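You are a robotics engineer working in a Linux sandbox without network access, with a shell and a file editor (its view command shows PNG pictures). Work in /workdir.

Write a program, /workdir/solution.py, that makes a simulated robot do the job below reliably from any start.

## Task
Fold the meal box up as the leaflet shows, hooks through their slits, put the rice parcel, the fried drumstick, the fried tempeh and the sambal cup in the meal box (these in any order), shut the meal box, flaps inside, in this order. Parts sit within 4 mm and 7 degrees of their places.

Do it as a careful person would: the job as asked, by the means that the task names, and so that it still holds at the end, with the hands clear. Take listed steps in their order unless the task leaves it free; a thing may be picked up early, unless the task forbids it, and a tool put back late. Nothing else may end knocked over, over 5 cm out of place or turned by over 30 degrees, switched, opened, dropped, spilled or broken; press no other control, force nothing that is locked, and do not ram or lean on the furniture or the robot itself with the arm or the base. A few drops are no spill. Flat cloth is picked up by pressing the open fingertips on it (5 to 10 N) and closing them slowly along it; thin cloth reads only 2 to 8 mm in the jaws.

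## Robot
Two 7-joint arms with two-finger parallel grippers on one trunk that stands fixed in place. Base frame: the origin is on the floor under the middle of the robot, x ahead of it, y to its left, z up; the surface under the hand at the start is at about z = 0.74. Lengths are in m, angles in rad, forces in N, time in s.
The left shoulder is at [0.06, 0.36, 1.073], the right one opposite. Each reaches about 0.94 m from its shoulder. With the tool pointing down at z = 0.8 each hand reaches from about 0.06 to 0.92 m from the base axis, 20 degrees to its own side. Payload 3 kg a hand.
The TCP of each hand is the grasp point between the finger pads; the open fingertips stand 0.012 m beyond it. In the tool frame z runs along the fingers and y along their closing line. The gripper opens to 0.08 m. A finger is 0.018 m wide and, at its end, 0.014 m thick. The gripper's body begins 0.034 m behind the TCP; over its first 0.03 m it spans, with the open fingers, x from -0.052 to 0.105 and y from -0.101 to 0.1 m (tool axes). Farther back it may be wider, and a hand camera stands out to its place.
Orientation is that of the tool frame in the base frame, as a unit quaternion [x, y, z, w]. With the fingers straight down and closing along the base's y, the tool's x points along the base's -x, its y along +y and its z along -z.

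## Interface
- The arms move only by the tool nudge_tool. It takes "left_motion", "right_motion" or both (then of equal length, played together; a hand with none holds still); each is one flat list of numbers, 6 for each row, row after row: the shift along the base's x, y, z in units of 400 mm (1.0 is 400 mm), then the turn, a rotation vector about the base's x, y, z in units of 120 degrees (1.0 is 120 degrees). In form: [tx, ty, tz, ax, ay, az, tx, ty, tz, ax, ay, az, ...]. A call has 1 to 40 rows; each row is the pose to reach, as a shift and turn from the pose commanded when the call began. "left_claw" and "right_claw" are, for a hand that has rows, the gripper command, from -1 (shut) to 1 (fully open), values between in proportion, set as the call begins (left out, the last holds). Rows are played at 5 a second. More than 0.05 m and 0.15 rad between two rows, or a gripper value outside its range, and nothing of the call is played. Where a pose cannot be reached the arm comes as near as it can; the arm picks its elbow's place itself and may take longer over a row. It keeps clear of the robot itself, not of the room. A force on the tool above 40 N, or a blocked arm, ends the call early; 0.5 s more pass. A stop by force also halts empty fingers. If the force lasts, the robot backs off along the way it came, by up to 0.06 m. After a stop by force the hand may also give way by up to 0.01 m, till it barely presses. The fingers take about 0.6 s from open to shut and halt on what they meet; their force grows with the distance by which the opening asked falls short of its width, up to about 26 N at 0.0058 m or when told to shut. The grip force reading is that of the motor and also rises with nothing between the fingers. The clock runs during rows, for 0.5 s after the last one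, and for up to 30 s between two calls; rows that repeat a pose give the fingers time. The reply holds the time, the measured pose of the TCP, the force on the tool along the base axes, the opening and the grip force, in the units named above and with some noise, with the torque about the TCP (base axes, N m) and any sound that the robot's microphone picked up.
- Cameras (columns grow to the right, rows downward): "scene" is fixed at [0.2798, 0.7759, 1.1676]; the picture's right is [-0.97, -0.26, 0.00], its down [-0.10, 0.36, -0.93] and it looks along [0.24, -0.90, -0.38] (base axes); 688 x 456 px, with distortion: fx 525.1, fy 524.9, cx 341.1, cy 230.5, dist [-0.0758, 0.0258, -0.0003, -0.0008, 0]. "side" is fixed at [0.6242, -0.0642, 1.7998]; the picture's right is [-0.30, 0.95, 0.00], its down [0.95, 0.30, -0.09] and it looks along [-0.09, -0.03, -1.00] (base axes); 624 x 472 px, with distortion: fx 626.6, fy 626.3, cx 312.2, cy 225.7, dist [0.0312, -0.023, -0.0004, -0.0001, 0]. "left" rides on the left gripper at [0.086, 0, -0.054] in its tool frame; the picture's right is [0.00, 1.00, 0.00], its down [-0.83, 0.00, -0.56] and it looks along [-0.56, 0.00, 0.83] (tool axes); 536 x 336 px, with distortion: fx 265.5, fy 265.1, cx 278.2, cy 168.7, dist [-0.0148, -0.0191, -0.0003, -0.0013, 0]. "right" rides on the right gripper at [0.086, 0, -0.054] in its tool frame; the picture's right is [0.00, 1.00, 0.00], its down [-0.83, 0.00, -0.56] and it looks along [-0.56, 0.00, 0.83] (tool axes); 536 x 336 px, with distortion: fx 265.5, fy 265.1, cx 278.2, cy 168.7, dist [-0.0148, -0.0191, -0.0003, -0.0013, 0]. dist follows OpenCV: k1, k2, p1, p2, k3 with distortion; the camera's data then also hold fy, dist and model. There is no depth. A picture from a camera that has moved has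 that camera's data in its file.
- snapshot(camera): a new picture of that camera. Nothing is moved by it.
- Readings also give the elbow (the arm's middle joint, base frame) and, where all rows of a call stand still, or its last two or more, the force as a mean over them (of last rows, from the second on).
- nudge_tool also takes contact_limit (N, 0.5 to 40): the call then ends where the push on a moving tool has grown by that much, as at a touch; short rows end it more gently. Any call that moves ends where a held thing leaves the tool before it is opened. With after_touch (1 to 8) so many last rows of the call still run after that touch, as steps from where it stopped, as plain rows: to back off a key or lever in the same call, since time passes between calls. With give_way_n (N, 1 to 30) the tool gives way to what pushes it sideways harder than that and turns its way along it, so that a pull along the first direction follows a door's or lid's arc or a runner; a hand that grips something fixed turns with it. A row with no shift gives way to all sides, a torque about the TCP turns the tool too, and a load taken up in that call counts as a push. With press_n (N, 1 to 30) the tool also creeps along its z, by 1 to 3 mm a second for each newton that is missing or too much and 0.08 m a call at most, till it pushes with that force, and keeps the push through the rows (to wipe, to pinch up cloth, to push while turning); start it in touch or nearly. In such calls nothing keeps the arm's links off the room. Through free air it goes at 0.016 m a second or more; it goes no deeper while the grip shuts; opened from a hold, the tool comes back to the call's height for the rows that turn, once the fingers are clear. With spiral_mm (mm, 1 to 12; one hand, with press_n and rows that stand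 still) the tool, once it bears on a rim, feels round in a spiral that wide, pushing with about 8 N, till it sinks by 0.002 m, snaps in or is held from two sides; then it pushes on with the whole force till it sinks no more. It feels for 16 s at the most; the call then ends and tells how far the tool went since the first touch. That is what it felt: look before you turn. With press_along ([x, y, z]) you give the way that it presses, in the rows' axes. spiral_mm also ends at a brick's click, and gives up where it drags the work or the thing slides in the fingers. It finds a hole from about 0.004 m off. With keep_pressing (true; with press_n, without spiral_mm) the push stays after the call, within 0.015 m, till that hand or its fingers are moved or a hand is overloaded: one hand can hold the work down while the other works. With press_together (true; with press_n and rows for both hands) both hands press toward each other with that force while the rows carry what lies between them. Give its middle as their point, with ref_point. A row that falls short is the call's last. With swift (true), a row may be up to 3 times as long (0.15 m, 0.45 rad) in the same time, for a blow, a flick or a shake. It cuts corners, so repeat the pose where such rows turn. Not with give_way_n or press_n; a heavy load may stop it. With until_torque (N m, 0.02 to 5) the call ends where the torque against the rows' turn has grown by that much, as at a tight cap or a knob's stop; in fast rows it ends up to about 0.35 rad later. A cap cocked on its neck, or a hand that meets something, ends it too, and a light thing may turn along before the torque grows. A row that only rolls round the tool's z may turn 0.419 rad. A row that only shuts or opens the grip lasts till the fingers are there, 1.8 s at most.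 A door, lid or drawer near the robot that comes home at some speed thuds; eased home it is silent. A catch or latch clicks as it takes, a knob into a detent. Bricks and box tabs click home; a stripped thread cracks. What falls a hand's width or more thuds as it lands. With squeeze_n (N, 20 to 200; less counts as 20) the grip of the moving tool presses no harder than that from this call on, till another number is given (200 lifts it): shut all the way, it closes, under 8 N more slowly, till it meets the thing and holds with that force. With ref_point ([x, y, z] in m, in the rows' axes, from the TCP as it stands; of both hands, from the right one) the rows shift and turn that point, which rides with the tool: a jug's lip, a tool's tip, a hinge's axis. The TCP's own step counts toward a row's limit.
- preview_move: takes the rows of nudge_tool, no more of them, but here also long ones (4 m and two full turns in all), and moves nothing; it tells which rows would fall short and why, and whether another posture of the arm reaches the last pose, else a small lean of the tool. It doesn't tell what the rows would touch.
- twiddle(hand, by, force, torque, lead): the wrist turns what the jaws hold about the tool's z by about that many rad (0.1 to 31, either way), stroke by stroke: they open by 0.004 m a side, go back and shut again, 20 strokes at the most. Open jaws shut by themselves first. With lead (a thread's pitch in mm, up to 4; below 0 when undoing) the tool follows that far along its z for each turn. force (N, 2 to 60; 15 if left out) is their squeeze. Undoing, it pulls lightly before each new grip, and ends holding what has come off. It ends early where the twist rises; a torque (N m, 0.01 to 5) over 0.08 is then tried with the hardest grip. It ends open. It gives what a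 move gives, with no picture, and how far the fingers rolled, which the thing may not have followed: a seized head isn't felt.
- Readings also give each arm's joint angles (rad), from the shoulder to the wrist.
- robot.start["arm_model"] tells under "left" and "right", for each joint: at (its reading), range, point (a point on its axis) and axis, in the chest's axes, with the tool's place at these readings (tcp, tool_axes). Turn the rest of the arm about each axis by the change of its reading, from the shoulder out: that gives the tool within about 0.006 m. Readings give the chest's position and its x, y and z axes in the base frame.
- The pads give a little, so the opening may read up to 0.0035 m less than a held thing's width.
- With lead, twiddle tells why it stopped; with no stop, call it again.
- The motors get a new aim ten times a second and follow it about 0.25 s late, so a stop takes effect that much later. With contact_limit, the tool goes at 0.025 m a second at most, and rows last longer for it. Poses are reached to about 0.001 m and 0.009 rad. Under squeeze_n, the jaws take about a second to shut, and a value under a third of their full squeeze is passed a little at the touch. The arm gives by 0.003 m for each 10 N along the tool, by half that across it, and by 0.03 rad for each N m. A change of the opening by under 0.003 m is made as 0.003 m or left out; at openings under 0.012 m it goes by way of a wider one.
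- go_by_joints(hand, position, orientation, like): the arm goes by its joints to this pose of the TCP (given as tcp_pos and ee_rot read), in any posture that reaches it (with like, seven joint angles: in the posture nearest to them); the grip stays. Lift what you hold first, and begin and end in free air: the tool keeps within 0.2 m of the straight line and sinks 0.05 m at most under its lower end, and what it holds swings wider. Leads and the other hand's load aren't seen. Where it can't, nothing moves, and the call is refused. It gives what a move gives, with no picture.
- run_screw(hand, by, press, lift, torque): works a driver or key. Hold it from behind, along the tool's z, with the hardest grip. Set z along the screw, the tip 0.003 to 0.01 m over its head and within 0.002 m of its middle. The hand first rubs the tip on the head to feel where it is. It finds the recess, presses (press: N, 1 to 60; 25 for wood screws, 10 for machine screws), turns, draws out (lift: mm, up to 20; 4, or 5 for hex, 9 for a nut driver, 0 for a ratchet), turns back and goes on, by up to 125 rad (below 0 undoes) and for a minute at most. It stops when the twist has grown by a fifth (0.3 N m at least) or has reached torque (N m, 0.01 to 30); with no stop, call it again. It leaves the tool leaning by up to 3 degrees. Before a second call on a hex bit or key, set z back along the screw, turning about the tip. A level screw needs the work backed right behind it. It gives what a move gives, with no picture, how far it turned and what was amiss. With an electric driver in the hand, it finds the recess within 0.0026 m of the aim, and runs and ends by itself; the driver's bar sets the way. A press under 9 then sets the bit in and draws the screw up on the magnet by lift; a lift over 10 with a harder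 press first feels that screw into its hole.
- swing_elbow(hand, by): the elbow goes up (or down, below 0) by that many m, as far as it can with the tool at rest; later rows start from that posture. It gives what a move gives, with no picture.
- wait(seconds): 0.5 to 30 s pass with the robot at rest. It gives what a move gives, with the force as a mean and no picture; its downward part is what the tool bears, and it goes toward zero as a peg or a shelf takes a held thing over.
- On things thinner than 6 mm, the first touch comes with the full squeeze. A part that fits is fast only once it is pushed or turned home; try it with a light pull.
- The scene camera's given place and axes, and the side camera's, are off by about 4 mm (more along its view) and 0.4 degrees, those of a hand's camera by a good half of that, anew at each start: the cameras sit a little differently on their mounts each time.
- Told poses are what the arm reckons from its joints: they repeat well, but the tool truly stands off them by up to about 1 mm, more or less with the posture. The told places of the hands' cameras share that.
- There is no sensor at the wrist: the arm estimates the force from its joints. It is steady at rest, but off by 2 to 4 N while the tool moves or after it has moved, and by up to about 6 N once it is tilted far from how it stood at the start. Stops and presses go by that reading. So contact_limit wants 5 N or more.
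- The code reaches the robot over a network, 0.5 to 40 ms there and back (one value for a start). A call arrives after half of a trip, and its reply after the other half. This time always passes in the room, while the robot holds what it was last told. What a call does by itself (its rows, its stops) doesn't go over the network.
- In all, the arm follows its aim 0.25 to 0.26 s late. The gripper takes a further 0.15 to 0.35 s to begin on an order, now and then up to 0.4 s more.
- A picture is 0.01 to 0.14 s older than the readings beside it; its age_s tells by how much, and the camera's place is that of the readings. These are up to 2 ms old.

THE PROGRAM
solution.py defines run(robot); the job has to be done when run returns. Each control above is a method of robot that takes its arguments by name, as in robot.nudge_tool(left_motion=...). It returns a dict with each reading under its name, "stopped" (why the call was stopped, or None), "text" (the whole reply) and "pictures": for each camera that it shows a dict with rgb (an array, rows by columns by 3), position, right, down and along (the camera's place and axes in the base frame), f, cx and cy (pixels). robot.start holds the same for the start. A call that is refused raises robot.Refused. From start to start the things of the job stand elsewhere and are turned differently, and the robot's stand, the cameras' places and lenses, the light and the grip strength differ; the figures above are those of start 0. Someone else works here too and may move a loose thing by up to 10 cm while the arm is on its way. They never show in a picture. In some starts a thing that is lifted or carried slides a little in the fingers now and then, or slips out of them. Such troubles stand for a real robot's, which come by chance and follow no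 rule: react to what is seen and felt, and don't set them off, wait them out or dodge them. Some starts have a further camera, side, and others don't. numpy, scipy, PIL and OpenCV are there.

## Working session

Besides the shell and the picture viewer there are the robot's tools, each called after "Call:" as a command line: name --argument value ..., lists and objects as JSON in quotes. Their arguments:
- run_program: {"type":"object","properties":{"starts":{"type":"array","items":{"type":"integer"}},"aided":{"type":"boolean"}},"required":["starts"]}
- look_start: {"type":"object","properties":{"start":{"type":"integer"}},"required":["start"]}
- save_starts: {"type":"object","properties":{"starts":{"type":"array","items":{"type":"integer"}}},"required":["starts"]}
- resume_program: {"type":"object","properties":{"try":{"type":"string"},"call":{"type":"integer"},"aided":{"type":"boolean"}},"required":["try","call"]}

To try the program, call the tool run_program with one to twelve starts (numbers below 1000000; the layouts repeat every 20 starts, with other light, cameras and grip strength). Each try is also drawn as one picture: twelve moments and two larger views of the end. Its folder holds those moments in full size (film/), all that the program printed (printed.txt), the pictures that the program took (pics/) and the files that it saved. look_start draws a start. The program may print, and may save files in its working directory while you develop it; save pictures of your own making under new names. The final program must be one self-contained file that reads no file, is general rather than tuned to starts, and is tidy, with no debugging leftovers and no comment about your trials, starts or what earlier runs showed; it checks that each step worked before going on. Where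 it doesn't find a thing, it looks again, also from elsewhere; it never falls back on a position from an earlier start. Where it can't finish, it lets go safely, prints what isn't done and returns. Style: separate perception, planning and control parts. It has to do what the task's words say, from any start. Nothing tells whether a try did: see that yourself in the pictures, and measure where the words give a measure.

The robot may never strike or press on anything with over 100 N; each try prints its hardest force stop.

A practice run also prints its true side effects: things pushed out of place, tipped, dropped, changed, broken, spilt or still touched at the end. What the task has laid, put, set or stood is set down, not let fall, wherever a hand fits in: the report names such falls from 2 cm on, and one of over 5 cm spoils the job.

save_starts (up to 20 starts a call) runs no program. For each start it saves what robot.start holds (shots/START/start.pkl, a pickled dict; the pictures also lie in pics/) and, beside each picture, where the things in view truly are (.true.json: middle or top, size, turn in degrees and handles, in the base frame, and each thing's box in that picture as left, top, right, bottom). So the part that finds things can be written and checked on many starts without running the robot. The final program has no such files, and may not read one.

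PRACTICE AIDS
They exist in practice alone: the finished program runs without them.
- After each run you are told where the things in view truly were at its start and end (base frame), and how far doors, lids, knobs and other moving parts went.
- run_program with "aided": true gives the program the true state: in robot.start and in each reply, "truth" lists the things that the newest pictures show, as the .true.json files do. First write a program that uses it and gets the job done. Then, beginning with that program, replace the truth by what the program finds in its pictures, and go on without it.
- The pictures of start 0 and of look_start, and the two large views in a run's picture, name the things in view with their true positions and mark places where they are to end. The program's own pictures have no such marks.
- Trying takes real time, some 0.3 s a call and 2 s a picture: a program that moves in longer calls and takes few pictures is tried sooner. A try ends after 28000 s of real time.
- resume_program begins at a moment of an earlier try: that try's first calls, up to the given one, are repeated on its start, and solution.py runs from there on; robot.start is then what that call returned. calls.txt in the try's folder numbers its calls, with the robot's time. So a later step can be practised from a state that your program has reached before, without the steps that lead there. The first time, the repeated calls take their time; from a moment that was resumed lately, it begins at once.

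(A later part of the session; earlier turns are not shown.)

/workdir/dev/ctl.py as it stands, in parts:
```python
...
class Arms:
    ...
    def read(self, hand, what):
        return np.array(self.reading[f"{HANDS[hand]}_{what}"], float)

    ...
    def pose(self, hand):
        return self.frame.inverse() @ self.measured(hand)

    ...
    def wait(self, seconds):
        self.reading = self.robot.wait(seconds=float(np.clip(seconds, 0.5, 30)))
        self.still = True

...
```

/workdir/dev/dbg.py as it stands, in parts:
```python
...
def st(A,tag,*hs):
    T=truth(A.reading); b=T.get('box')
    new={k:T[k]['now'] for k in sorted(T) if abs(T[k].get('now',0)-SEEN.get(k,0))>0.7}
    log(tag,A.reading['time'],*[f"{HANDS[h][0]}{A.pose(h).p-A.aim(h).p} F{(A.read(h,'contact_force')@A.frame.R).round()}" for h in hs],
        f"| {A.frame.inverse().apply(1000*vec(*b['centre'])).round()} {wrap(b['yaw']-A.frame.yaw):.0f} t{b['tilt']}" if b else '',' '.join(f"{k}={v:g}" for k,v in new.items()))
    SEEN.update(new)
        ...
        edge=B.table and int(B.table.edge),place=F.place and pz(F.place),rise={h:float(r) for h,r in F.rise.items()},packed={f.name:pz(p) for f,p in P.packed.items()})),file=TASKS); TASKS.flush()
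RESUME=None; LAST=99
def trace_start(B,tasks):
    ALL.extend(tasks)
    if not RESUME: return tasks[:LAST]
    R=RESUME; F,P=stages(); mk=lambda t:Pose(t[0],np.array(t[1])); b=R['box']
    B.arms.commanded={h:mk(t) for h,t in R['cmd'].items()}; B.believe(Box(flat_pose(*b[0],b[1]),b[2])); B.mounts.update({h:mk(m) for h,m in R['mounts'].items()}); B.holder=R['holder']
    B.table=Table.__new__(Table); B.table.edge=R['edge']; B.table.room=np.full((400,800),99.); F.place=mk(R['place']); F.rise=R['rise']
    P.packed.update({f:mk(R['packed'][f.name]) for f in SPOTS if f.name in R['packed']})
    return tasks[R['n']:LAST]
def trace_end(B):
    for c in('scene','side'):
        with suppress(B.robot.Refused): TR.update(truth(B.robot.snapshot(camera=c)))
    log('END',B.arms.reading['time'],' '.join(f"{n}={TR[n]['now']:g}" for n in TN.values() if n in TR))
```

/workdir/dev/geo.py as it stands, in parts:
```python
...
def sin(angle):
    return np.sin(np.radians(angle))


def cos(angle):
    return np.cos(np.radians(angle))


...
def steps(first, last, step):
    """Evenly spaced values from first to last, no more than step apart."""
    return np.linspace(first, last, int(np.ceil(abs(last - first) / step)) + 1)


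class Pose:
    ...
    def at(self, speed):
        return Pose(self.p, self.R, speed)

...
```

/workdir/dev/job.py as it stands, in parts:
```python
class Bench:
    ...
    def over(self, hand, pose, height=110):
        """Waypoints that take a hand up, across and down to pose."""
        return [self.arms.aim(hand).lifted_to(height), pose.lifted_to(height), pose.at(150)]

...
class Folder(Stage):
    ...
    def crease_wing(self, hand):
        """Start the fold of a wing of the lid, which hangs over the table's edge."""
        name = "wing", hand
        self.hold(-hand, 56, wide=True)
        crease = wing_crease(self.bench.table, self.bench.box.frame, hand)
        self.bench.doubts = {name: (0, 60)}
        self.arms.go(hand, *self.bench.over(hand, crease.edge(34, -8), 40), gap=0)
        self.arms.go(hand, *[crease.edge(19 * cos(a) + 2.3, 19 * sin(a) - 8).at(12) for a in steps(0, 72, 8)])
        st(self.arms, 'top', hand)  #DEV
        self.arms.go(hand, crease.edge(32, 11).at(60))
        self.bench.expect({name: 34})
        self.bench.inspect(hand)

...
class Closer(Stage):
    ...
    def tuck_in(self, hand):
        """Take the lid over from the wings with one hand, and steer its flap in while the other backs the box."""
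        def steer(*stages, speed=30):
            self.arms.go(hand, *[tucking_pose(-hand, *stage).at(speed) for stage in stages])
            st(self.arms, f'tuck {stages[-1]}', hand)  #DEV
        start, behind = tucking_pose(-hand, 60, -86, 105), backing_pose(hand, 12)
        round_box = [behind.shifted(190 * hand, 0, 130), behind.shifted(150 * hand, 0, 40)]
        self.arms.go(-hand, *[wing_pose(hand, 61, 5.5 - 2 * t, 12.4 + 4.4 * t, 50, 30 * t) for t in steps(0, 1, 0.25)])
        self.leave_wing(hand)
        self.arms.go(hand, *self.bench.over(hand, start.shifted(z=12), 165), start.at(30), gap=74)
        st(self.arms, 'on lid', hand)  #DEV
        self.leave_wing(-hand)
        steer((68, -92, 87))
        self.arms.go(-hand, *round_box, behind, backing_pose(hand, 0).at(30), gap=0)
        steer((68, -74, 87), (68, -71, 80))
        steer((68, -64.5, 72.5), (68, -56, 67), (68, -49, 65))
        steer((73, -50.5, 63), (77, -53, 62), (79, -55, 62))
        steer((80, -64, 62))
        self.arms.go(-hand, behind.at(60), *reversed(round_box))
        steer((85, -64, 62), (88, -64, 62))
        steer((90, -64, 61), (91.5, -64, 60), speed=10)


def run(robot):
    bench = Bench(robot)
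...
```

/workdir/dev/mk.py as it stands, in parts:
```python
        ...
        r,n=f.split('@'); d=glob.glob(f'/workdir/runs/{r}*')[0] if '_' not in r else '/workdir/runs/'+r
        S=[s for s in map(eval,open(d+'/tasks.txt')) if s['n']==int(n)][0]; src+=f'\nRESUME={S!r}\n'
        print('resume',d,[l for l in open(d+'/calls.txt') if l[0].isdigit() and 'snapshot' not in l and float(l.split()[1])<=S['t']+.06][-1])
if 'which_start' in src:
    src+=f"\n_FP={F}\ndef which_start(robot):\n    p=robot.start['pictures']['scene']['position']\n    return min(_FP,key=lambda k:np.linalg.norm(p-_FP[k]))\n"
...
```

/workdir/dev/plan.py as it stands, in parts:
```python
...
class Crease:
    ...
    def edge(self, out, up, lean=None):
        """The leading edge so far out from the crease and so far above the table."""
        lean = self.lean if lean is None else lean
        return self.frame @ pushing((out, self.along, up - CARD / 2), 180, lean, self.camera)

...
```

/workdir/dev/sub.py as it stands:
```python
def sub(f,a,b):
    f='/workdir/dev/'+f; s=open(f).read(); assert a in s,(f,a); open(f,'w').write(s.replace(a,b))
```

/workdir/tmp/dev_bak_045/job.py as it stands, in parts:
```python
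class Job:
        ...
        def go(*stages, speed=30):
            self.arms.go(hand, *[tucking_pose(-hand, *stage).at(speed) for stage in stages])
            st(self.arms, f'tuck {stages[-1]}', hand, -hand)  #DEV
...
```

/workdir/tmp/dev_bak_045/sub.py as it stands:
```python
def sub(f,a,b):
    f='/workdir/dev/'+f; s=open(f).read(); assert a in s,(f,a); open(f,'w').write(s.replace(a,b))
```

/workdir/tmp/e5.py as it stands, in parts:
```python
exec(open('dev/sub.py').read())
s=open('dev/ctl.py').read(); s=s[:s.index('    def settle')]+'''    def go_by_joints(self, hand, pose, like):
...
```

```bash
cd /workdir && sed -n '/^== 7/,$p' runs/053_start15/log.txt | cut -c1-170 | grep -v caught; echo; sed -n '/^== 15/,/^== 19/p' runs/053_start12/log.txt | grep -v "LOOK\|food" | cut -c1-250
```

```text
== 7 crease the right wing 236.2
LOOK27 242.2 r [ 513.8 -144. ] 92.1 a0.83 err[ 0.  -0.8] -0.1 
top 249.9 r[-0.7  0.3  0. ] F[-2.  2.  2.] | [-0.  1.  1.] -0 t0 BLH=88.3 BW=-3.6 LID=-2.7 LWG=68.3
LOOK28 256.8 r [ 514.2 -144.7] 91.9 a0.85 err[ 0.3 -0.2] 0.2 LWG=30/32
== 8 bend the back right tab 256.8
prised 263.3 r[-0.1 -0.2 -0.1] F[-3.  1.  1.] | [1. 0. 1.] 0 t0 BLH=88.5 BLT=59.2
loose 264.4 r[ 0.6 -0.1 -0.3] F[-0.  1.  2.] | [1. 0. 1.] 0 t0 BLT=26.3
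tab 267.7 r[ 0.5 -0.2 -0.5] F[-1.  2.  2.] | [1. 0. 1.] 0 t0 BLT=125.1
LOOK29 273.3 r [ 514.2 -144. ] 91.9 a0.83 err[-0.  -0.2] 0.1 BLT=61/62
== 9 fold the front left hook 273.3
LOOK30 286.9 l [ 514.  -142.5] 91.7 a0.85 err[ 1.5 -0. ] -0.1 
hook 297.4 l[ 0.4 -0.4  1. ] F[ 2. -2.  2.] | [-2. -1.  1.] 0 t0 FRH=172
LOOK31 301.8 l [ 514.8 -142.5] 91.7 a0.85 err[1.5 0.2] -0.1 FRH=86/88
== 10 fold the back left hook 301.8
hook 311.9 l[-0.5  0.1  1.2] F[-1. -2.  2.] | [-2. -0.  1.] 0 t0 BRH=172
LOOK32 316.5 l [ 515.1 -142.4] 91.8 a0.85 err[ 1.6 -0.1] 0.0 BRH=87/89
== 11 crease the left wing 316.5
LOOK33 322.6 l [ 514.2 -142.4] 91.6 a0.85 err[ 1.6 -0.3] -0.2 
top 330.3 l[-0.5  0.   0.2] F[ 0. -1. -0.] | [-2. -1.  1.] 0 t0 BRH=87.6 BW=-2.1
LOOK34 334.8 l [ 514.7 -142.4] 91.7 a0.85 err[1.6 0.3] -0.1 RWG=-1/0
== 11 crease the left wing RETRY 334.8
top 343.3 l[ 0.1 -0.2 -0.2] F[ 1. -0. -0.] | [-2. -0.  1.] 0 t0 
LOOK35 347.1 l [ 515.  -142.4] 91.7 a0.85 err[ 1.6 -0.1] -0.1 RWG=-1/-0
== 11 crease the left wing RETRY 347.1
top 354.9 l[ 0.4 -0.2  0.7] F[ 1.  0. -2.] | [-2.  0.  1.] 0 t0 
LOOK36 358.8 l [ 514.9 -142.3] 91.7 a0.85 err[ 1.7 -0. ] -0.5 RWG=-1/-0
== 11 crease the left wing RETRY 358.8
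top 366.5 l[ 0.5 -0.4 -0.3] F[ 1. -1. -2.] | [-2. -0.  1.] 0 t0 
LOOK37 372.4 l [ 515.1 -142.2] 91.7 a0.85 err[ 1.8 -0.2] -0.5 RWG=-1/-0
END 378.3 LID=-0.9 TF=-0 RW=91 RWG=-0 BW=-1.3 BRT=0.2 BRH=87.5 FRT=0.1 FRH=87.3 LW=91.5 LWG=31.5 FW=0.3 BLT=61.6 BLH=88.3 FLT=0.5 FLH=88.2

== 15 put the rice parcel in the box 433.3
grasp 50.5 52.400000000000006 9.2
spot [29.  4. 26.] 0 held err[ 0.8 -2.7  0. ] -1
down 0.0 gap 52.4 470.4 r[-0.   0.6  0. ] F[ 0. -1. -0.] | [-1.  0.  1.] 1 t0 
  stock parcel [29. 12.] 0 err[ 0.7 -3.2  2. ] -0 t0;
shove 0 [array([-16.5,   4. ]), array([-10.5,   4. ]), array([7.5, 4. ])]
shoved 483.4 r[ 0.  -0.1  0.2] F[-1.  0. -1.] | [-1. -0.  1.] 1 t0 
  stock parcel [47. 12.] 0 err[-1.7 -7.4  2. ] -11 t0;
shove 90 [array([ 47. , -39.5]), array([ 47. , -33.5]), array([ 47. , -28.5])]
shoved 493.7 r[-0.1 -0.2  0.1] F[-0. -0.  0.] | [-1. -0.  1.] 1 t0 LID=-1.1
  stock parcel [47. 17.] 0 err[-0.7 -2.4  2. ] -11 t0;
== 16 put the fried tempeh in the box 498.3
grasp 29.5 31.6 13.9
spot [-21.   4.  26.] 0 held err[ 0.5 -0.9  3.5] 1
down 1.8 gap 31.5 540.5 l[0.3 0.4 1.8] F[-1.  1.  3.] | [-2. -0.  1.] 0 t0 
  stock parcel [46. 19.] -166 err[-0.4 -0.3 -1. ] 4 t0; tempeh [-19.   5.] -180 err[-1.  0. -1.] 0 t0;
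shove 0 [array([-54.2,   4. ]), array([-48.2,   4. ]), array([-32.2,   4. ])]
shoved 554.1 l[-0.5  0.2  0.1] F[-1.  0.  0.] | [-2.  1.  1.] 0 t0 
  stock parcel [47. 20.] -169 err[ 0.3  0.  -1. ] 0 t0; tempeh [-1.  5.] 179 err[-1.5 -0.2 -1. ] 0 t0;
shove 90 None
== 17 put the fried drumstick in the box 558.7
grasp 37.5 39.4 9.2
spot [-36. -27.  26.] -2 held err[-0.8 -1.2  0.3] -0
   !! stopped in row 14 (left hand): the force on the tool changed by as much as was asked; the commanded pose now lies on the row's line, as far along as t
down 6.0 gap 39.4 602.2 l[0. 0. 0.] F[-1.  1.  3.] | [-3. -0.  1.] 0 t0 
  stock parcel [47. 20.] -164 err[-0.3  0.  -1. ] 6 t0; tempeh [4. 6.] -173 err[-2.2 -1.1 -1. ] 2 t0; mstick [-33.  -4.] -4 err[ 1.   0.6 -1. ] -1 t0;
shove 180 None
== 18 put the sambal cup in the box 607.8
grasp 38.5 41.8 17.4
spot [ 28. -36.  26.] 1 held err[-1.6  0.3  0.2] 7
   !! stopped in row 13 (right hand): the force on the tool changed by as much as was asked; the commanded pose now lies on the row's line, as far along as 
down 15.2 gap 41.8 646.1 r[0. 0. 0.] F[-0. -2.  1.] | [-1. -1.  1.] 0 t0 
SETBACK something is in its way
== 18 put the sambal cup in the box RETRY 652.8
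grasp 38.5 41.8 16.9
spot [ 28. -36.  26.] 1 held err[-1.1 -0.3  0.2] 7
   !! stopped in row 12 (right hand): the force on the tool changed by as much as was asked; the commanded pose now lies on the row's line, as far along as 
down 15.8 gap 41.8 683.2 r[0. 0. 0.] F[-1. -1. -0.] | [-1. -2.  1.] 0 t0 
SETBACK something is in its way
== 18 put the sambal cup in the box RETRY 690.1
grasp 38.5 41.8 17.5
spot [ 28. -36.  26.] 1 held err[-1.1 -0.9  4.5] -6
   !! stopped in row 14 (right hand): the force on the tool changed by as much as was asked; the commanded pose now lies on the row's line, as far along as 
down 2.3 gap 41.5 719.6 r[0. 0. 0.] F[-0. -2.  0.] | [0. 0. 1.] 0 t0 
  stock parcel [47. 20.] -164 err[-1.8  0.1 -1. ] 4 t0; tempeh [4. 6.] -173 err[-1.6 -0.1 -1. ] -1 t0; mstick [-33.  -4.] -4 err[ 0.3  2.6 -1. ] -1 t0; al cup [ 28. -36.] 1 err[ 0.3 -1.4  2. ] -6 t0;
== 19 crease the tuck flap 725.3
```

```bash
cd /workdir && cat runs/038*/log.txt | cut -c1-170 | tail -18; echo; sed -n '/^== 21/,$p' runs/053_start12/log.txt | cut -c1-170 | tail -11; cat dev/x3.py | tail -22
```

```text
[([0.354, 0.33, 0.232, 2.37, 1.41, 0.223, -2.937], [0.2211, 0.2802, 1.3459]), ([0.859, 0.344, -0.281, 2.351, 1.506, 0.374, -2.435], [0.1961, -0.238, 1.344])]
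left wing 470.2 r[-0.4 -0.1 -0.4] F[-0. -1. -1.] | [ 1. -7.  1.] 1 t0 LWG=97.9 RWG=86.2
on lid 472.8 r[-0.5  0.4  0.5] F[-0. -1. -0.] | [ 3. -8.  1.] 2 t0 FW=88.6 LWG=90
left wing 474.3 l[0.1 0.  0.4] F[1. 0. 1.] | [ 3. -8.  1.] 2 t0 
tuck (68, -92, 87) 475.4 r[ 0.5 -0.3  0. ] F[ 0. -0.  1.] l[0.3 0.  0.3] F[1. 0. 0.] | [ 3. -9.  1.] 2 t0 LID=66.5
backing 479.9 l[0.6 0.3 0.3] F[-2.  1. -2.] | [ 3. -9.  1.] 2 t0 BW=89.1
[([0.428, 0.922, 0.07, 1.361, 0.201, 1.365, -2.742], [0.3321, 0.2299, 1.1979]), ([1.082, 0.346, -0.339, 2.351, 0.513, 0.368, -1.283], [0.1689, -0.2141, 1.3439])]
tuck (68, -71, 80) 481.4 r[-0.5 -0.2  1. ] F[ 1. -5.  3.] l[0.2 1.  0.6] F[-2.  3. -2.] | [2. 1. 1.] 2 t0 LID=68.3 TF=36.9
tuck (68, -49, 65) 483.1 r[-0.8 -0.1  1.9] F[-0. -4.  4.] l[0.  1.5 0.7] F[-2.  4. -3.] | [3. 2. 1.] 2 t0 LID=66.6 TF=98.8
[([0.426, 0.923, 0.07, 1.358, 0.199, 1.365, -2.742], [0.3321, 0.2299, 1.1979]), ([1.016, 0.456, -0.304, 2.258, 0.539, 0.295, -1.344], [0.1921, -0.195, 1.322])]
tuck (79, -55, 62) 484.3 r[-0.3  0.5  0.4] F[-2.  0.  2.] l[0.3 0.2 0.5] F[-1.  2. -2.] | [ 3. -0.  1.] 2 t0 LID=77.8 TF=96.7
tuck (80, -64, 62) 485.2 r[ 0.   0.1 -0.2] F[ 0.  0. -1.] l[0.1 0.4 0.4] F[-1.  2. -2.] | [ 3. -5.  1.] 1 t0 LID=79.5 TF=90.8
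tuck (85, -64, 62) 488.2 r[-0.4 -0.   0.7] F[ 1. -2.  1.] l[0.4 0.4 0.2] F[-1. -0. -2.] | [ 3. -5.  1.] 1 t0 BRH=87.8 LID=83.8 LWG=89 TF=89.8
tuck (88, -64, 62) 488.9 r[0.  0.  0.2] F[-0. -0.  1.] l[0.2 0.1 0.3] F[-1. -0. -2.] | [ 3. -5.  1.] 1 t0 LID=87.8 TF=87.7
tuck (90, -64, 61) 489.6 r[-0.1  0.1  0.3] F[-1. -1.  1.] l[0.3 0.2 0.4] F[-1. -0. -2.] | [ 3. -5.  1.] 1 t0 LID=89.7 TF=86.4
tuck (92, -64, 60) 490.4 r[-0.2 -0.   0.9] F[-0. -1.  1.] l[0.2 0.3 0.3] F[-0.  0. -2.] | [ 3. -5.  1.] 1 t0 LID=91.6 TF=84.8
look [515.   2. 740.] -88.9 494.0 | [0. 0. 1.] -0 t0 
look [515.   2. 740.] -88.9 499.5 | [0. 0. 1.] -0 t0 

wings 23.2 23.6 776.3 l[-0.7  0.3  0.6] F[0. 3. 2.] r[ 0.7  0.6 -0. ] F[ 3. -0. -2.] | [-3. -4.  1.] -0 t0 LWG=124.3 RWG=97.2
on lid 782.6 r[ 0.1 -0.6 -0.3] F[-1. -0. -0.] | [-1. -6.  1.] 1 t0 LID=56.8 LWG=105.6 RWG=87.2
tuck (68, -92, 87) 785.2 r[ 0.7 -0.   0.2] F[-0. -2.  1.] | [-1. -7.  1.] 1 t0 LID=64.7 LWG=89.5
tuck (68, -71, 80) 791.3 r[-1.  -1.1  1.7] F[ 1. -3.  3.] | [-2.  2.  1.] 1 t0 LID=65.9 TF=32.6
tuck (68, -49, 65) 793.1 r[-0.7 -0.3  3.5] F[-0. -3.  5.] | [-1.  2.  1.] 2 t0 BW=89.4 LID=62.7 TF=95
tuck (79, -55, 62) 794.2 r[-0.5  0.6  2. ] F[-0. -0.  2.] | [-1.  1.  1.] 2 t0 LID=74.5 TF=99.2
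tuck (80, -64, 62) 795.1 r[ 0.3 -0.1  1. ] F[1. 0. 1.] | [-0. -6.  1.] 2 t0 LID=76.4 TF=90.3
tuck (88, -64, 62) 798.2 r[-0.3 -0.1  1.3] F[ 1. -0.  2.] | [-1. -5.  1.] 2 t0 BW=88.5 FRT=90.1 LID=86.3 TF=58.6
tuck (91.5, -64, 60) 799.1 r[-0.3 -0.1  2. ] F[ 0. -2.  4.] | [-1. -5.  1.] 2 t0 LID=89.1 TF=41.6
LOOK98 803.8 lr [557.4  55.2] -89.5 a0.57 err[0.8 3.4] -0.2 LID=60/62 TF=42/41 RWG=90/87 BRT=89/90 FRT=87/90 LWG=92/89 BLT=88/90 FLT=86/90
END 803.8 LID=61.7 TF=41.4 RW=89.8 RWG=86.6 BW=88.5 BRT=90.3 BRH=88.1 FRT=90.1 FRH=87.8 LW=90.7 LWG=89.1 FW=88.5 BLT=90.4 BLH=85.5 FLT=90 FLH=87.9
    A.go(h,Pose((Q.p[0]+h*40,Q.p[1],200),hand_axes(outward(-h),30)),gap=80); Q=thing(J,name,h)
    c=[flat_pose(Q.p[0],Q.p[1],4,Q.yaw+rot+k*360/sym)@tips(0,off,zt) for k in range(sym)]
    g=min(c,key=lambda g:abs(wrist_turn(h,A.frame@g))); log('wrist',wrist_turn(h,A.frame@g))
    A.go(h,g.shifted(z=200),g.shifted(z=60),gap=min(80,width+20)); J.snap(h); A.go(h,g.at(80))
    A.wait(.5); f0=A.read(h,'contact_force')
    A.go(h,gap=width-squeeze); log('grip',A.gap(h),A.read(h,'grasp_force'))
    A.go(h,g.shifted(z=100).at(100)); A.wait(.5); log('lift',A.gap(h),A.read(h,'grasp_force'),A.read(h,'contact_force')-f0); thing(J,name,h)
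    p=tips(x,y,max(13.5,zt+2),psi)
    A.go(h,Pose((-h*230,0,120),p.R),p.shifted(z=95)); J.snap(h); A.go(h,p.at(50)); st(A,'down',h); food(A)
    A.go(h,gap=width+4); A.go(h,p.shifted(z=60).at(80)); st(A,'up',h); food(A)
def shove(J,h,a,b):
    A=J.arms; A.go(h,tips(*a,73),gap=0); A.go(h,tips(*a,14).at(80),tips(*b,14).at(20)); st(A,'shoved',h)
    A.go(h,tips(*b,14).shifted(*(vec(*a)-b)*.1),tips(*b,73).at(80)); food(A)
def leave(J,h):
    A=J.arms; A.go(h,tips(-h*210,-10,150),lookout(-h,260)); A.settle(h); J.look(h); food(A)
def run(robot):
    J=Job(robot); A=J.arms; restore(J)
    A.go(-1,lookout(-1,260).shifted(-160)); J.turn_box(1); leave(J,1); A.go(1,lookout(-1,260).shifted(-160))
    put(J,-1,'rice parcel',56,-12,12,29,3,squeeze=56); shove(J,-1,(-20,3),(7,3)); leave(J,-1); A.go(-1,lookout(1,260).shifted(160))
    put(J,1,'fried drumstick',42,8,10,-36,5,sym=1,squeeze=42); shove(J,1,(6,3),(-22,3)); leave(J,1)
    put(J,1,'fried tempeh',34,0,8,-12,-28,rot=90,squeeze=34); shove(J,1,(-8,-47),(-8,-10)) if 0 else 0; leave(J,1); A.go(1,lookout(-1,260).shifted(-160))
    put(J,-1,'sambal cup',43,0,12,60,-130,sym=6,squeeze=43); leave(J,-1)
```

View /workdir/runs/053_start6/film.png

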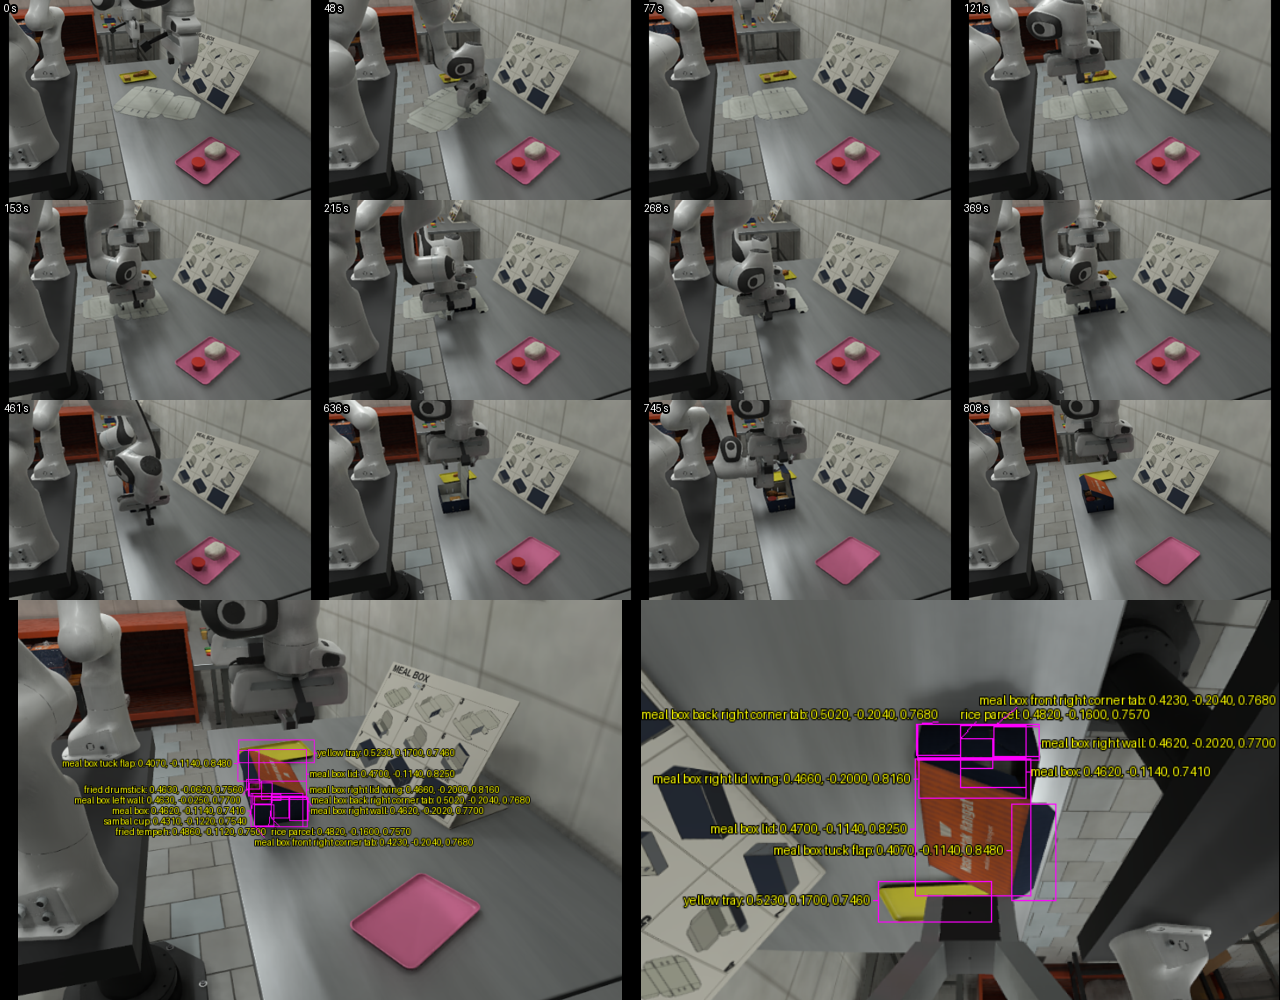

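```bash
cd /workdir
python3 - <<'E'
exec(open('dev/sub.py').read())
sub('mk.py',"src+=f'\\nRESUME={S!r}\\n'","src+=f'\\nRESUME.append({S!r})\\n'")
sub('dbg.py',"RESUME=None","RESUME=[]")
sub('dbg.py',"R=RESUME;","R=min(RESUME,key=lambda r:abs(r['t']+.5-B.arms.reading['time']));")
sub('job.py','''        steer((68, -74, 87), (68, -71, 80))
        steer((68, -64.5, 72.5), (68, -56, 67), (68, -49, 65))
        steer((73, -50.5, 63), (77, -53, 62), (79, -55, 62))
        steer((80, -64, 62))
        self.arms.go(-hand, behind.at(60), *reversed(round_box))
        steer((85, -64, 62), (88, -64, 62))
        steer((90, -64, 61), (91.5, -64, 60), speed=10)
''','''        steer((68, -74, 87), (68, -71, 80))
        steer((68, -64.5, 72.5), (69, -56, 67), (70, -46, 65))
        steer((75, -48, 63), (78, -49.5, 62))
        steer((81, -51, 61))
        steer((84, -52.5, 60.5))
        steer((87, -54.5, 60.5))
        steer((87, -64, 60.5))
        self.arms.go(-hand, behind.at(60), *reversed(round_box))
        steer((90, -64, 60), (93, -64, 59), speed=10)
''')
sub('job.py','''        self.arms.go(hand, *self.bench.over(hand, crease.edge(34, -8), 40), gap=0)
        self.arms.go(hand, *[crease.edge(19 * cos(a) + 2.3, 19 * sin(a) - 8).at(12) for a in steps(0, 72, 8)])
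''','''        self.arms.go(hand, *self.bench.over(hand, crease.edge(34, -10), 40), crease.edge(20.5, -10).at(12), gap=0)
        met = (self.arms.pose(hand).p - crease.edge(0, -10).p) @ crease.frame.R[:, 0]
        radius = met - 4.5
        st(self.arms, f'met {met:.1f}', hand)  #DEV
        self.arms.go(hand, *[crease.edge(radius * cos(a) + 2.3, radius * sin(a) - 10).at(12) for a in steps(0, 72, 8)])
''')
sub('dbg.py','''def trace_end(B):
''','''def trace_end(B):
    st(B.arms,'end'); B.arms.wait(30); st(B.arms,'end+30')
''')
E
python3 dev/mk.py 053_start6@21 053_start2@21 053_start12@21
```

```text
resume /workdir/runs/053_start6 449 766.3 s wait

resume /workdir/runs/053_start2 479 809.9 s wait

resume /workdir/runs/053_start12 466 765.4 s wait
```

Call:
resume_program --try "053_start6" --call 449 --aided true

```text
start 6: the program ran to its end; ended at 839 s after 29 calls; force stops 0; side effects: none; picture: runs/054_start6/film.png
truly, at the start (base frame, m): meal box middle [0.503, -0.11, 0.741], turned -127.0 degrees; rice parcel middle [0.648, -0.543, 0.76], turned -67.0 degrees; meal box inside top [0.503, -0.11, 0.741], turned -127.0 degrees; fried drumstick middle [0.545, 0.187, 0.759], turned -76.0 degrees; fried tempeh middle [0.459, 0.158, 0.753], turned -90.0 degrees; sambal cup middle [0.563, -0.586, 0.757], turned -63.0 degrees; meal box front left corner tab middle [0.5, 0.029, 0.741], turned to 0.0 degrees (shut 90.0, open 0.0); meal box front left hook middle [0.523, 0.044, 0.741], turned to 0.0 degrees (shut 90.0, open 0.0); meal box left wall middle [0.573, -0.016, 0.741], turned to 0.0 degrees (shut 90.0, open 0.0); meal box front wall middle [0.434, -0.057, 0.741], turned to -0.0 degrees (shut 90.0, open 0.0); yellow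 tray middle [0.523, 0.17, 0.746], turned -84.0 degrees; meal box back left hook middle [0.645, -0.048, 0.741], turned to 0.0 degrees (shut 90.0, open 0.0); meal box back left corner tab middle [0.637, -0.074, 0.741], turned to 0.0 degrees (shut 90.0, open 0.0); pink tray middle [0.612, -0.561, 0.746], turned -63.0 degrees; meal box front right corner tab middle [0.369, -0.145, 0.741], turned to 0.0 degrees (shut 90.0, open 0.0); meal box back wall middle [0.572, -0.162, 0.741], turned to -0.0 degrees (shut 90.0, open 0.0)
truly, at the end (base frame, m): meal box middle [0.458, -0.111, 0.741], turned -90.0 degrees; rice parcel middle [0.477, -0.158, 0.757], turned -82.0 degrees; meal box left lid wing middle [0.461, -0.025, 0.786], turned to 86.5 degrees (shut 90.0, open 0.0); meal box right lid wing middle [0.459, -0.198, 0.786], turned to 88.0 degrees (shut 90.0, open 0.0); meal box left wall middle [0.459, -0.023, 0.77], turned to 89.6 degrees (shut 90.0, open 0.0); meal box right wall middle [0.457, -0.199, 0.77], turned to 90.5 degrees (shut 90.0, open 0.0); meal box back left corner tab middle [0.498, -0.022, 0.768], turned to 90.0 degrees (shut 90.0, open 0.0); meal box back right corner tab middle [0.497, -0.202, 0.768], turned to 90.4 degrees (shut 90.0, open 0.0); meal box front left corner tab middle [0.419, -0.021, 0.768], turned to 89.9 degrees (shut 90.0, open 0.0); meal box front right corner tab middle [0.417, -0.201, 0.768], turned to 90.0 degrees (shut 90.0, open 0.0); meal box lid middle [0.459, -0.111, 0.796], turned to 93.1 degrees (shut 90.0, open 0.0); yellow tray middle [0.523, 0.17, 0.746], turned -84.0 degrees; meal box back wall middle [0.516, -0.112, 0.769], turned to 89.5 degrees (shut 90.0, open 0.0); meal box front wall middle [0.399, -0.111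, 0.769], turned to 89.8 degrees (shut 90.0, open 0.0); pink tray middle [0.612, -0.561, 0.746], turned -63.0 degrees; leaflet middle [0.847, -0.106, 0.873], turned -76.0 degrees
truly, parts that move: meal box front left corner tab turns from 90 (shut) to 0 (open) degrees: 0 at the start, -0.2 to 90.7 on the way, 89.9 at the end; meal box front left hook turns from 90 (shut) to 0 (open) degrees: 0 at the start, -0.1 to 172 on the way, 87.6 at the end; meal box left wall turns from 90 (shut) to 0 (open) degrees: 0 at the start, 0 to 167.6 on the way, 89.6 at the end; meal box front wall turns from 90 (shut) to 0 (open) degrees: -0 at the start, -0 to 90.5 on the way, 89.8 at the end; meal box back left hook turns from 90 (shut) to 0 (open) degrees: 0 at the start, -0.3 to 172 on the way, 88.1 at the end; meal box back left corner tab turns from 90 (shut) to 0 (open) degrees: 0 at the start, -0.2 to 123.3 on the way, 90 at the end; meal box front right corner tab turns from 90 (shut) to 0 (open) degrees: 0 at the start, -0.2 to 90.7 on the way, 90 at the end; meal box back wall turns from 90 (shut) to 0 (open) degrees: -0 at the start, -0 to 90.5 on the way, 89.5 at the end
Not done: shut the lid with its flaps inside
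```

```bash
cd /workdir && dev/L | cut -c1-170; for s in 2 6; do sed -n '/^== 15/,/^== 19/p' runs/053_start$s/log.txt | grep -v "LOOK\|food\|grasp\|shoved\|!!" | cut -c1-230; done
```

```text
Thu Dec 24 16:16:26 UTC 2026
== /workdir/runs/054_start6
== 21 shut the lid with its flaps inside 767.3
wings 0.0 0.0 769.8 l[-0.6  0.4  0.1] F[-1. -0.  0.] r[ 0.2 -0.3  0.7] F[-0.  0.  0.] | [ 0. -1.  1.] -0 t0 BLH=88.1 BLT=90.1 BRH=88.2 BRT=90.5 FLT=90.2 FRT=90.2 LW=89.8 
wings 24.0 24.0 771.1 l[-0.1 -0.   0.5] F[-1. -1.  3.] r[-0.3  0.2  0.7] F[-1. -1. -1.] | [ 0. -1.  1.] -0 t0 LID=32.2
wings 24.4 24.5 773.9 l[-0.7  0.6  0.9] F[-1. -1.  0.] r[ 0.5 -0.   0.6] F[ 2. -2. -1.] | [ 1. -1.  1.] -0 t0 LID=25.4 LWG=93.1 RWG=98.4 TF=31.3
wings 24.1 24.1 776.1 l[ 0.2 -0.2  0. ] F[-4.  1.  1.] r[ 1.2 -0.5  0.5] F[ 1. -0. -1.] | [ 2. -5.  1.] -0 t0 LID=32.6 LWG=101 RWG=113.8
wings 24.1 24.2 777.6 l[ 1.  -1.2  0.2] F[-1. -2.  2.] r[1.  0.  0.3] F[ 0. -2.  2.] | [ 3. -5.  1.] -0 t0 FLH=87.7 FRH=91.1 LWG=103.7 RWG=116.4
on lid 784.1 l[ 0.3 -0.2  0.2] F[-0.  0.  2.] | [-1. -7.  1.] -1 t0 FW=90 LID=56.6 LWG=86.3 RWG=96.6
tuck (68, -92, 87) 786.7 l[ 0.6 -0.1  0.2] F[-1.  0.  2.] | [-1. -7.  1.] -1 t0 LID=65.3 RWG=88.9
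tuck (68, -71, 80) 792.8 l[ 1.1 -1.1  0.7] F[-2. -3.  5.] | [-1.  3.  1.] -1 t0 BW=90.4 LID=67.5 TF=30.2
tuck (70, -46, 65) 794.5 l[ 1.9 -1.6  4.5] F[ 1. -3.  8.] | [-1.  4.  1.] -2 t0 BW=89.6 LID=65.3 TF=99.9
tuck (78, -49.5, 62) 795.4 l[ 1.2 -0.7  2.3] F[-0. -4.  7.] | [-1.  3.  1.] -2 t0 LID=74.9 TF=100.7
tuck (81, -51, 61) 796.1 l[ 1.5 -0.2  2.4] F[-1. -2.  7.] | [-1.  3.  1.] -2 t0 LID=77.4 TF=98.8
tuck (84, -52.5, 60.5) 796.8 l[ 1.2 -0.1  2.2] F[-2. -3.  9.] | [-1.  2.  1.] -2 t0 LID=80 TF=97.6
tuck (87, -54.5, 60.5) 797.5 l[1.  1.  2.6] F[0. 0. 7.] | [-1.  2.  1.] -2 t0 LID=81.9 TF=94.1
tuck (87, -64, 60.5) 798.4 l[0.5 0.7 1.2] F[-1.  2.  4.] | [-2. -8.  1.] -2 t0 LID=83.4
tuck (93, -64, 59) 801.4 l[0.4 0.1 0.5] F[-2. -0.  4.] | [-2. -8.  1.] -1 t0 LID=93.1 TF=85.1
LOOK2 806.8 lr [ 458.5 -111.5] -90.0 a0.76 err[0.5 0.5] 0.5 LID=93/93 TF=76/85 RWG=45/88 BRT=87/90 FRT=86/90 LWG=64/86 BLT=88/90 FLT=86/90
end 806.8 | [-1. -0.  1.] 0 t0 RWG=88
end+30 838.7 | [-1. -0.  1.] 0 t0 
END 838.7 LID=93.1 TF=85.1 RW=90.5 RWG=88 BW=89.5 BRT=90.4 BRH=88.2 FRT=90 FRH=91.1 LW=89.6 LWG=86.5 FW=89.8 BLT=90 BLH=88.1 FLT=89.9 FLH=87.6
== 15 put the rice parcel in the box 517.8
spot [29.  4. 26.] 0 held err[-0.7  0.7 -0.1] -1
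down -0.2 gap 52.4 555.6 r[ 0.2 -0.1 -0.2] F[ 1. -0. -1.] | [-0.  3.  1.] 1 t0 
  stock parcel [29. 12.] 0 err[-0.6  1.2  2. ] -0 t0;
shove 0 [array([-16.5,   4. ]), array([-10.5,   4. ]), array([7.5, 4. ])]
  stock parcel [47. 12.] 0 err[0.5 2.6 2. ] -4 t0;
shove 90 [array([ 47. , -39.5]), array([ 47. , -33.5]), array([ 47. , -28.5])]
  stock parcel [47. 17.] 0 err[ 0.1 -0.4  2. ] -4 t0;
== 16 put the fried tempeh in the box 582.9
spot [-21.   4.  26.] 0 held err[-0.5  0.4  0.9] -0
down -0.1 gap 31.9 628.0 l[ 0.2 -0.  -0.1] F[-1.  1.  0.] | [-3.  0.  1.] 0 t0 
  stock parcel [46. 14.] -178 err[ 1.6 -0.1 -1. ] -2 t0; tempeh [-19.   5.] -180 err[ 1.5 -0.5 -1. ] 0 t0;
shove 0 [array([-54.4,   4. ]), array([-48.4,   4. ]), array([-31.4,   4. ])]
  stock parcel [47. 14.] -177 err[ 1.1  0.4 -1. ] 0 t0; tempeh [-2.  5.] 179 err[ 1.1 -0.  -1. ] -2 t0;
shove 90 [array([ -1.8, -35.3]), array([ -1.8, -29.3]), array([-1.8, -5.3])]
  stock parcel [47. 13.] -177 err[ 1.   0.9 -1. ] 0 t0; tempeh [-2. 30.] -178 err[ 1.  -0.5 -1. ] 2 t0;
== 17 put the fried drumstick in the box 660.0
spot [-35. -21.  26.] 0 held err[-0.4 -3.3 -0. ] 1
down 0.4 gap 39.5 698.3 l[0.  0.  0.4] F[ 0. -0. -2.] | [-3.  0.  1.] 0 t0 
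  stock parcel [48. 14.] -178 err[ 1.  -0.1 -1. ] -2 t0; tempeh [ 1. 31.] -180 err[-0.4 -1.  -1. ] 0 t0; mstick [-32.   2.] -1 err[-2. -1. -1.] 0 t0;
shove 180 [array([  6.6, -18.2]), array([  0.6, -18.2]), array([-20.4, -18.2])]
  stock parcel [47. 13.] -178 err[ 1.   0.4 -1. ] -2 t0; tempeh [-2. 31.] -177 err[ 2.1 -1.  -1. ] 3 t0; mstick [-52.   5.] -16 err[-1.  -0.8 -1. ] 0 t0;
== 18 put the sambal cup in the box 718.4
spot [  5. -32.  26.] -16 held err[-0.6 -0.9  0.7] -3
down 0.6 gap 42.0 755.3 r[-0.2 -0.4  0.6] F[-0.  0. -1.] | [0. 1. 1.] 0 t0 
  stock parcel [47. 13.] -178 err[-0.2  2.6 -1. ] -2 t0; tempeh [-2. 31.] -177 err[ 0.6  0.5 -1. ] 2 t0; mstick [-52.   5.] -16 err[ 0.4 -1.2 -1. ] -1 t0; al cup [  5. -32.] -16 err[-2.1 -1.2  2. ] -3 t0;
== 19 crease the tuck flap 761.3
== 15 put the rice parcel in the box 494.8
spot [29.  4. 26.] 0 held err[-0.1 -1.3  1.2] 1
down 0.3 gap 52.8 527.4 r[-0.2  0.5  0.3] F[-1.  0. -1.] | [1. 0. 1.] 1 t0 
  stock parcel [29. 12.] 0 err[ 0.1 -1.5  2. ] 2 t0;
shove 0 [array([-16.5,   4. ]), array([-10.5,   4. ]), array([7.5, 4. ])]
  stock parcel [47. 12.] 0 err[-0.6 -5.6  2. ] -8 t0;
shove 90 [array([ 47. , -39.5]), array([ 47. , -33.5]), array([ 47. , -28.5])]
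  stock parcel [47. 17.] 0 err[-0.4 -2.5  2. ] -9 t0;
== 16 put the fried tempeh in the box 554.5
spot [-21.   4.  26.] 0 held err[-0.2 -0.4  0.5] -0
down 0.3 gap 32.0 593.0 l[-0.1 -0.3  0.3] F[ 0. -1.  2.] | [-1. -1.  1.] 0 t0 LID=-1.5
  stock parcel [45. 19.] -164 err[-2.6 -0.8 -1. ] 7 t0; tempeh [-19.   6.] -180 err[ 0.5  0.5 -1. ] 0 t0;
shove 0 [array([-54.3,   4. ]), array([-48.3,   4. ]), array([-35.3,   4. ])]
  stock parcel [46. 20.] -168 err[-1.5 -0.8 -1. ] 3 t0; tempeh [-5.  6.] 179 err[ 0.   0.5 -1. ] -2 t0;
shove 90 [array([ -4.7, -34.4]), array([ -4.7, -28.4]), array([ -4.7, -21.4])]
  stock parcel [46. 20.] -169 err[-1.  -0.8 -1. ] 2 t0; tempeh [-5. 14.] -178 err[ 0.6 -0.  -1. ] 2 t0;
== 17 put the fried drumstick in the box 622.3
spot [-36. -26.  26.] 2 held err[-0.8 -2.1  0.3] 1
down 0.0 gap 39.7 665.2 l[-0.3  0.2  0. ] F[-1. -1.  1.] | [-1. -1.  1.] 0 t0 
  stock parcel [48. 19.] -174 err[ 0.3 -2.1 -1. ] -3 t0; tempeh [-0. 26.] 180 err[-0.5 -1.  -1. ] 3 t0; mstick [-35.  -1.] -1 err[-1.  -0.5 -1. ] -2 t0;
shove 180 [array([  4., -21.]), array([ -2., -21.]), array([-21., -21.])]
  stock parcel [47. 19.] -174 err[-0.4 -1.3 -1. ] -3 t0; tempeh [-1. 26.] 176 err[-0.  -1.1 -1. ] -0 t0; mstick [-52.   2.] -14 err[-0.8 -0.2 -1. ] 1 t0;
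== 18 put the sambal cup in the box 684.8
spot [  9. -31.  26.] -3 held err[0.6 0.5 0.2] 3
down 0.7 gap 41.8 723.3 r[-0.1  0.2  0.7] F[ 0. -0. -1.] | [ 0. -0.  1.] 0 t0 
  stock parcel [47. 19.] -174 err[ 0.6  0.2 -1. ] -3 t0; tempeh [-1. 26.] 176 err[-0.7 -2.9 -1. ] -0 t0; mstick [-52.   2.] -14 err[-0.5  1.6 -1. ] 1 t0; al cup [  9. -31.] -3 err[ 0.4 -0.1  2. ] 2 t0;
== 19 crease the tuck flap 728.8
```

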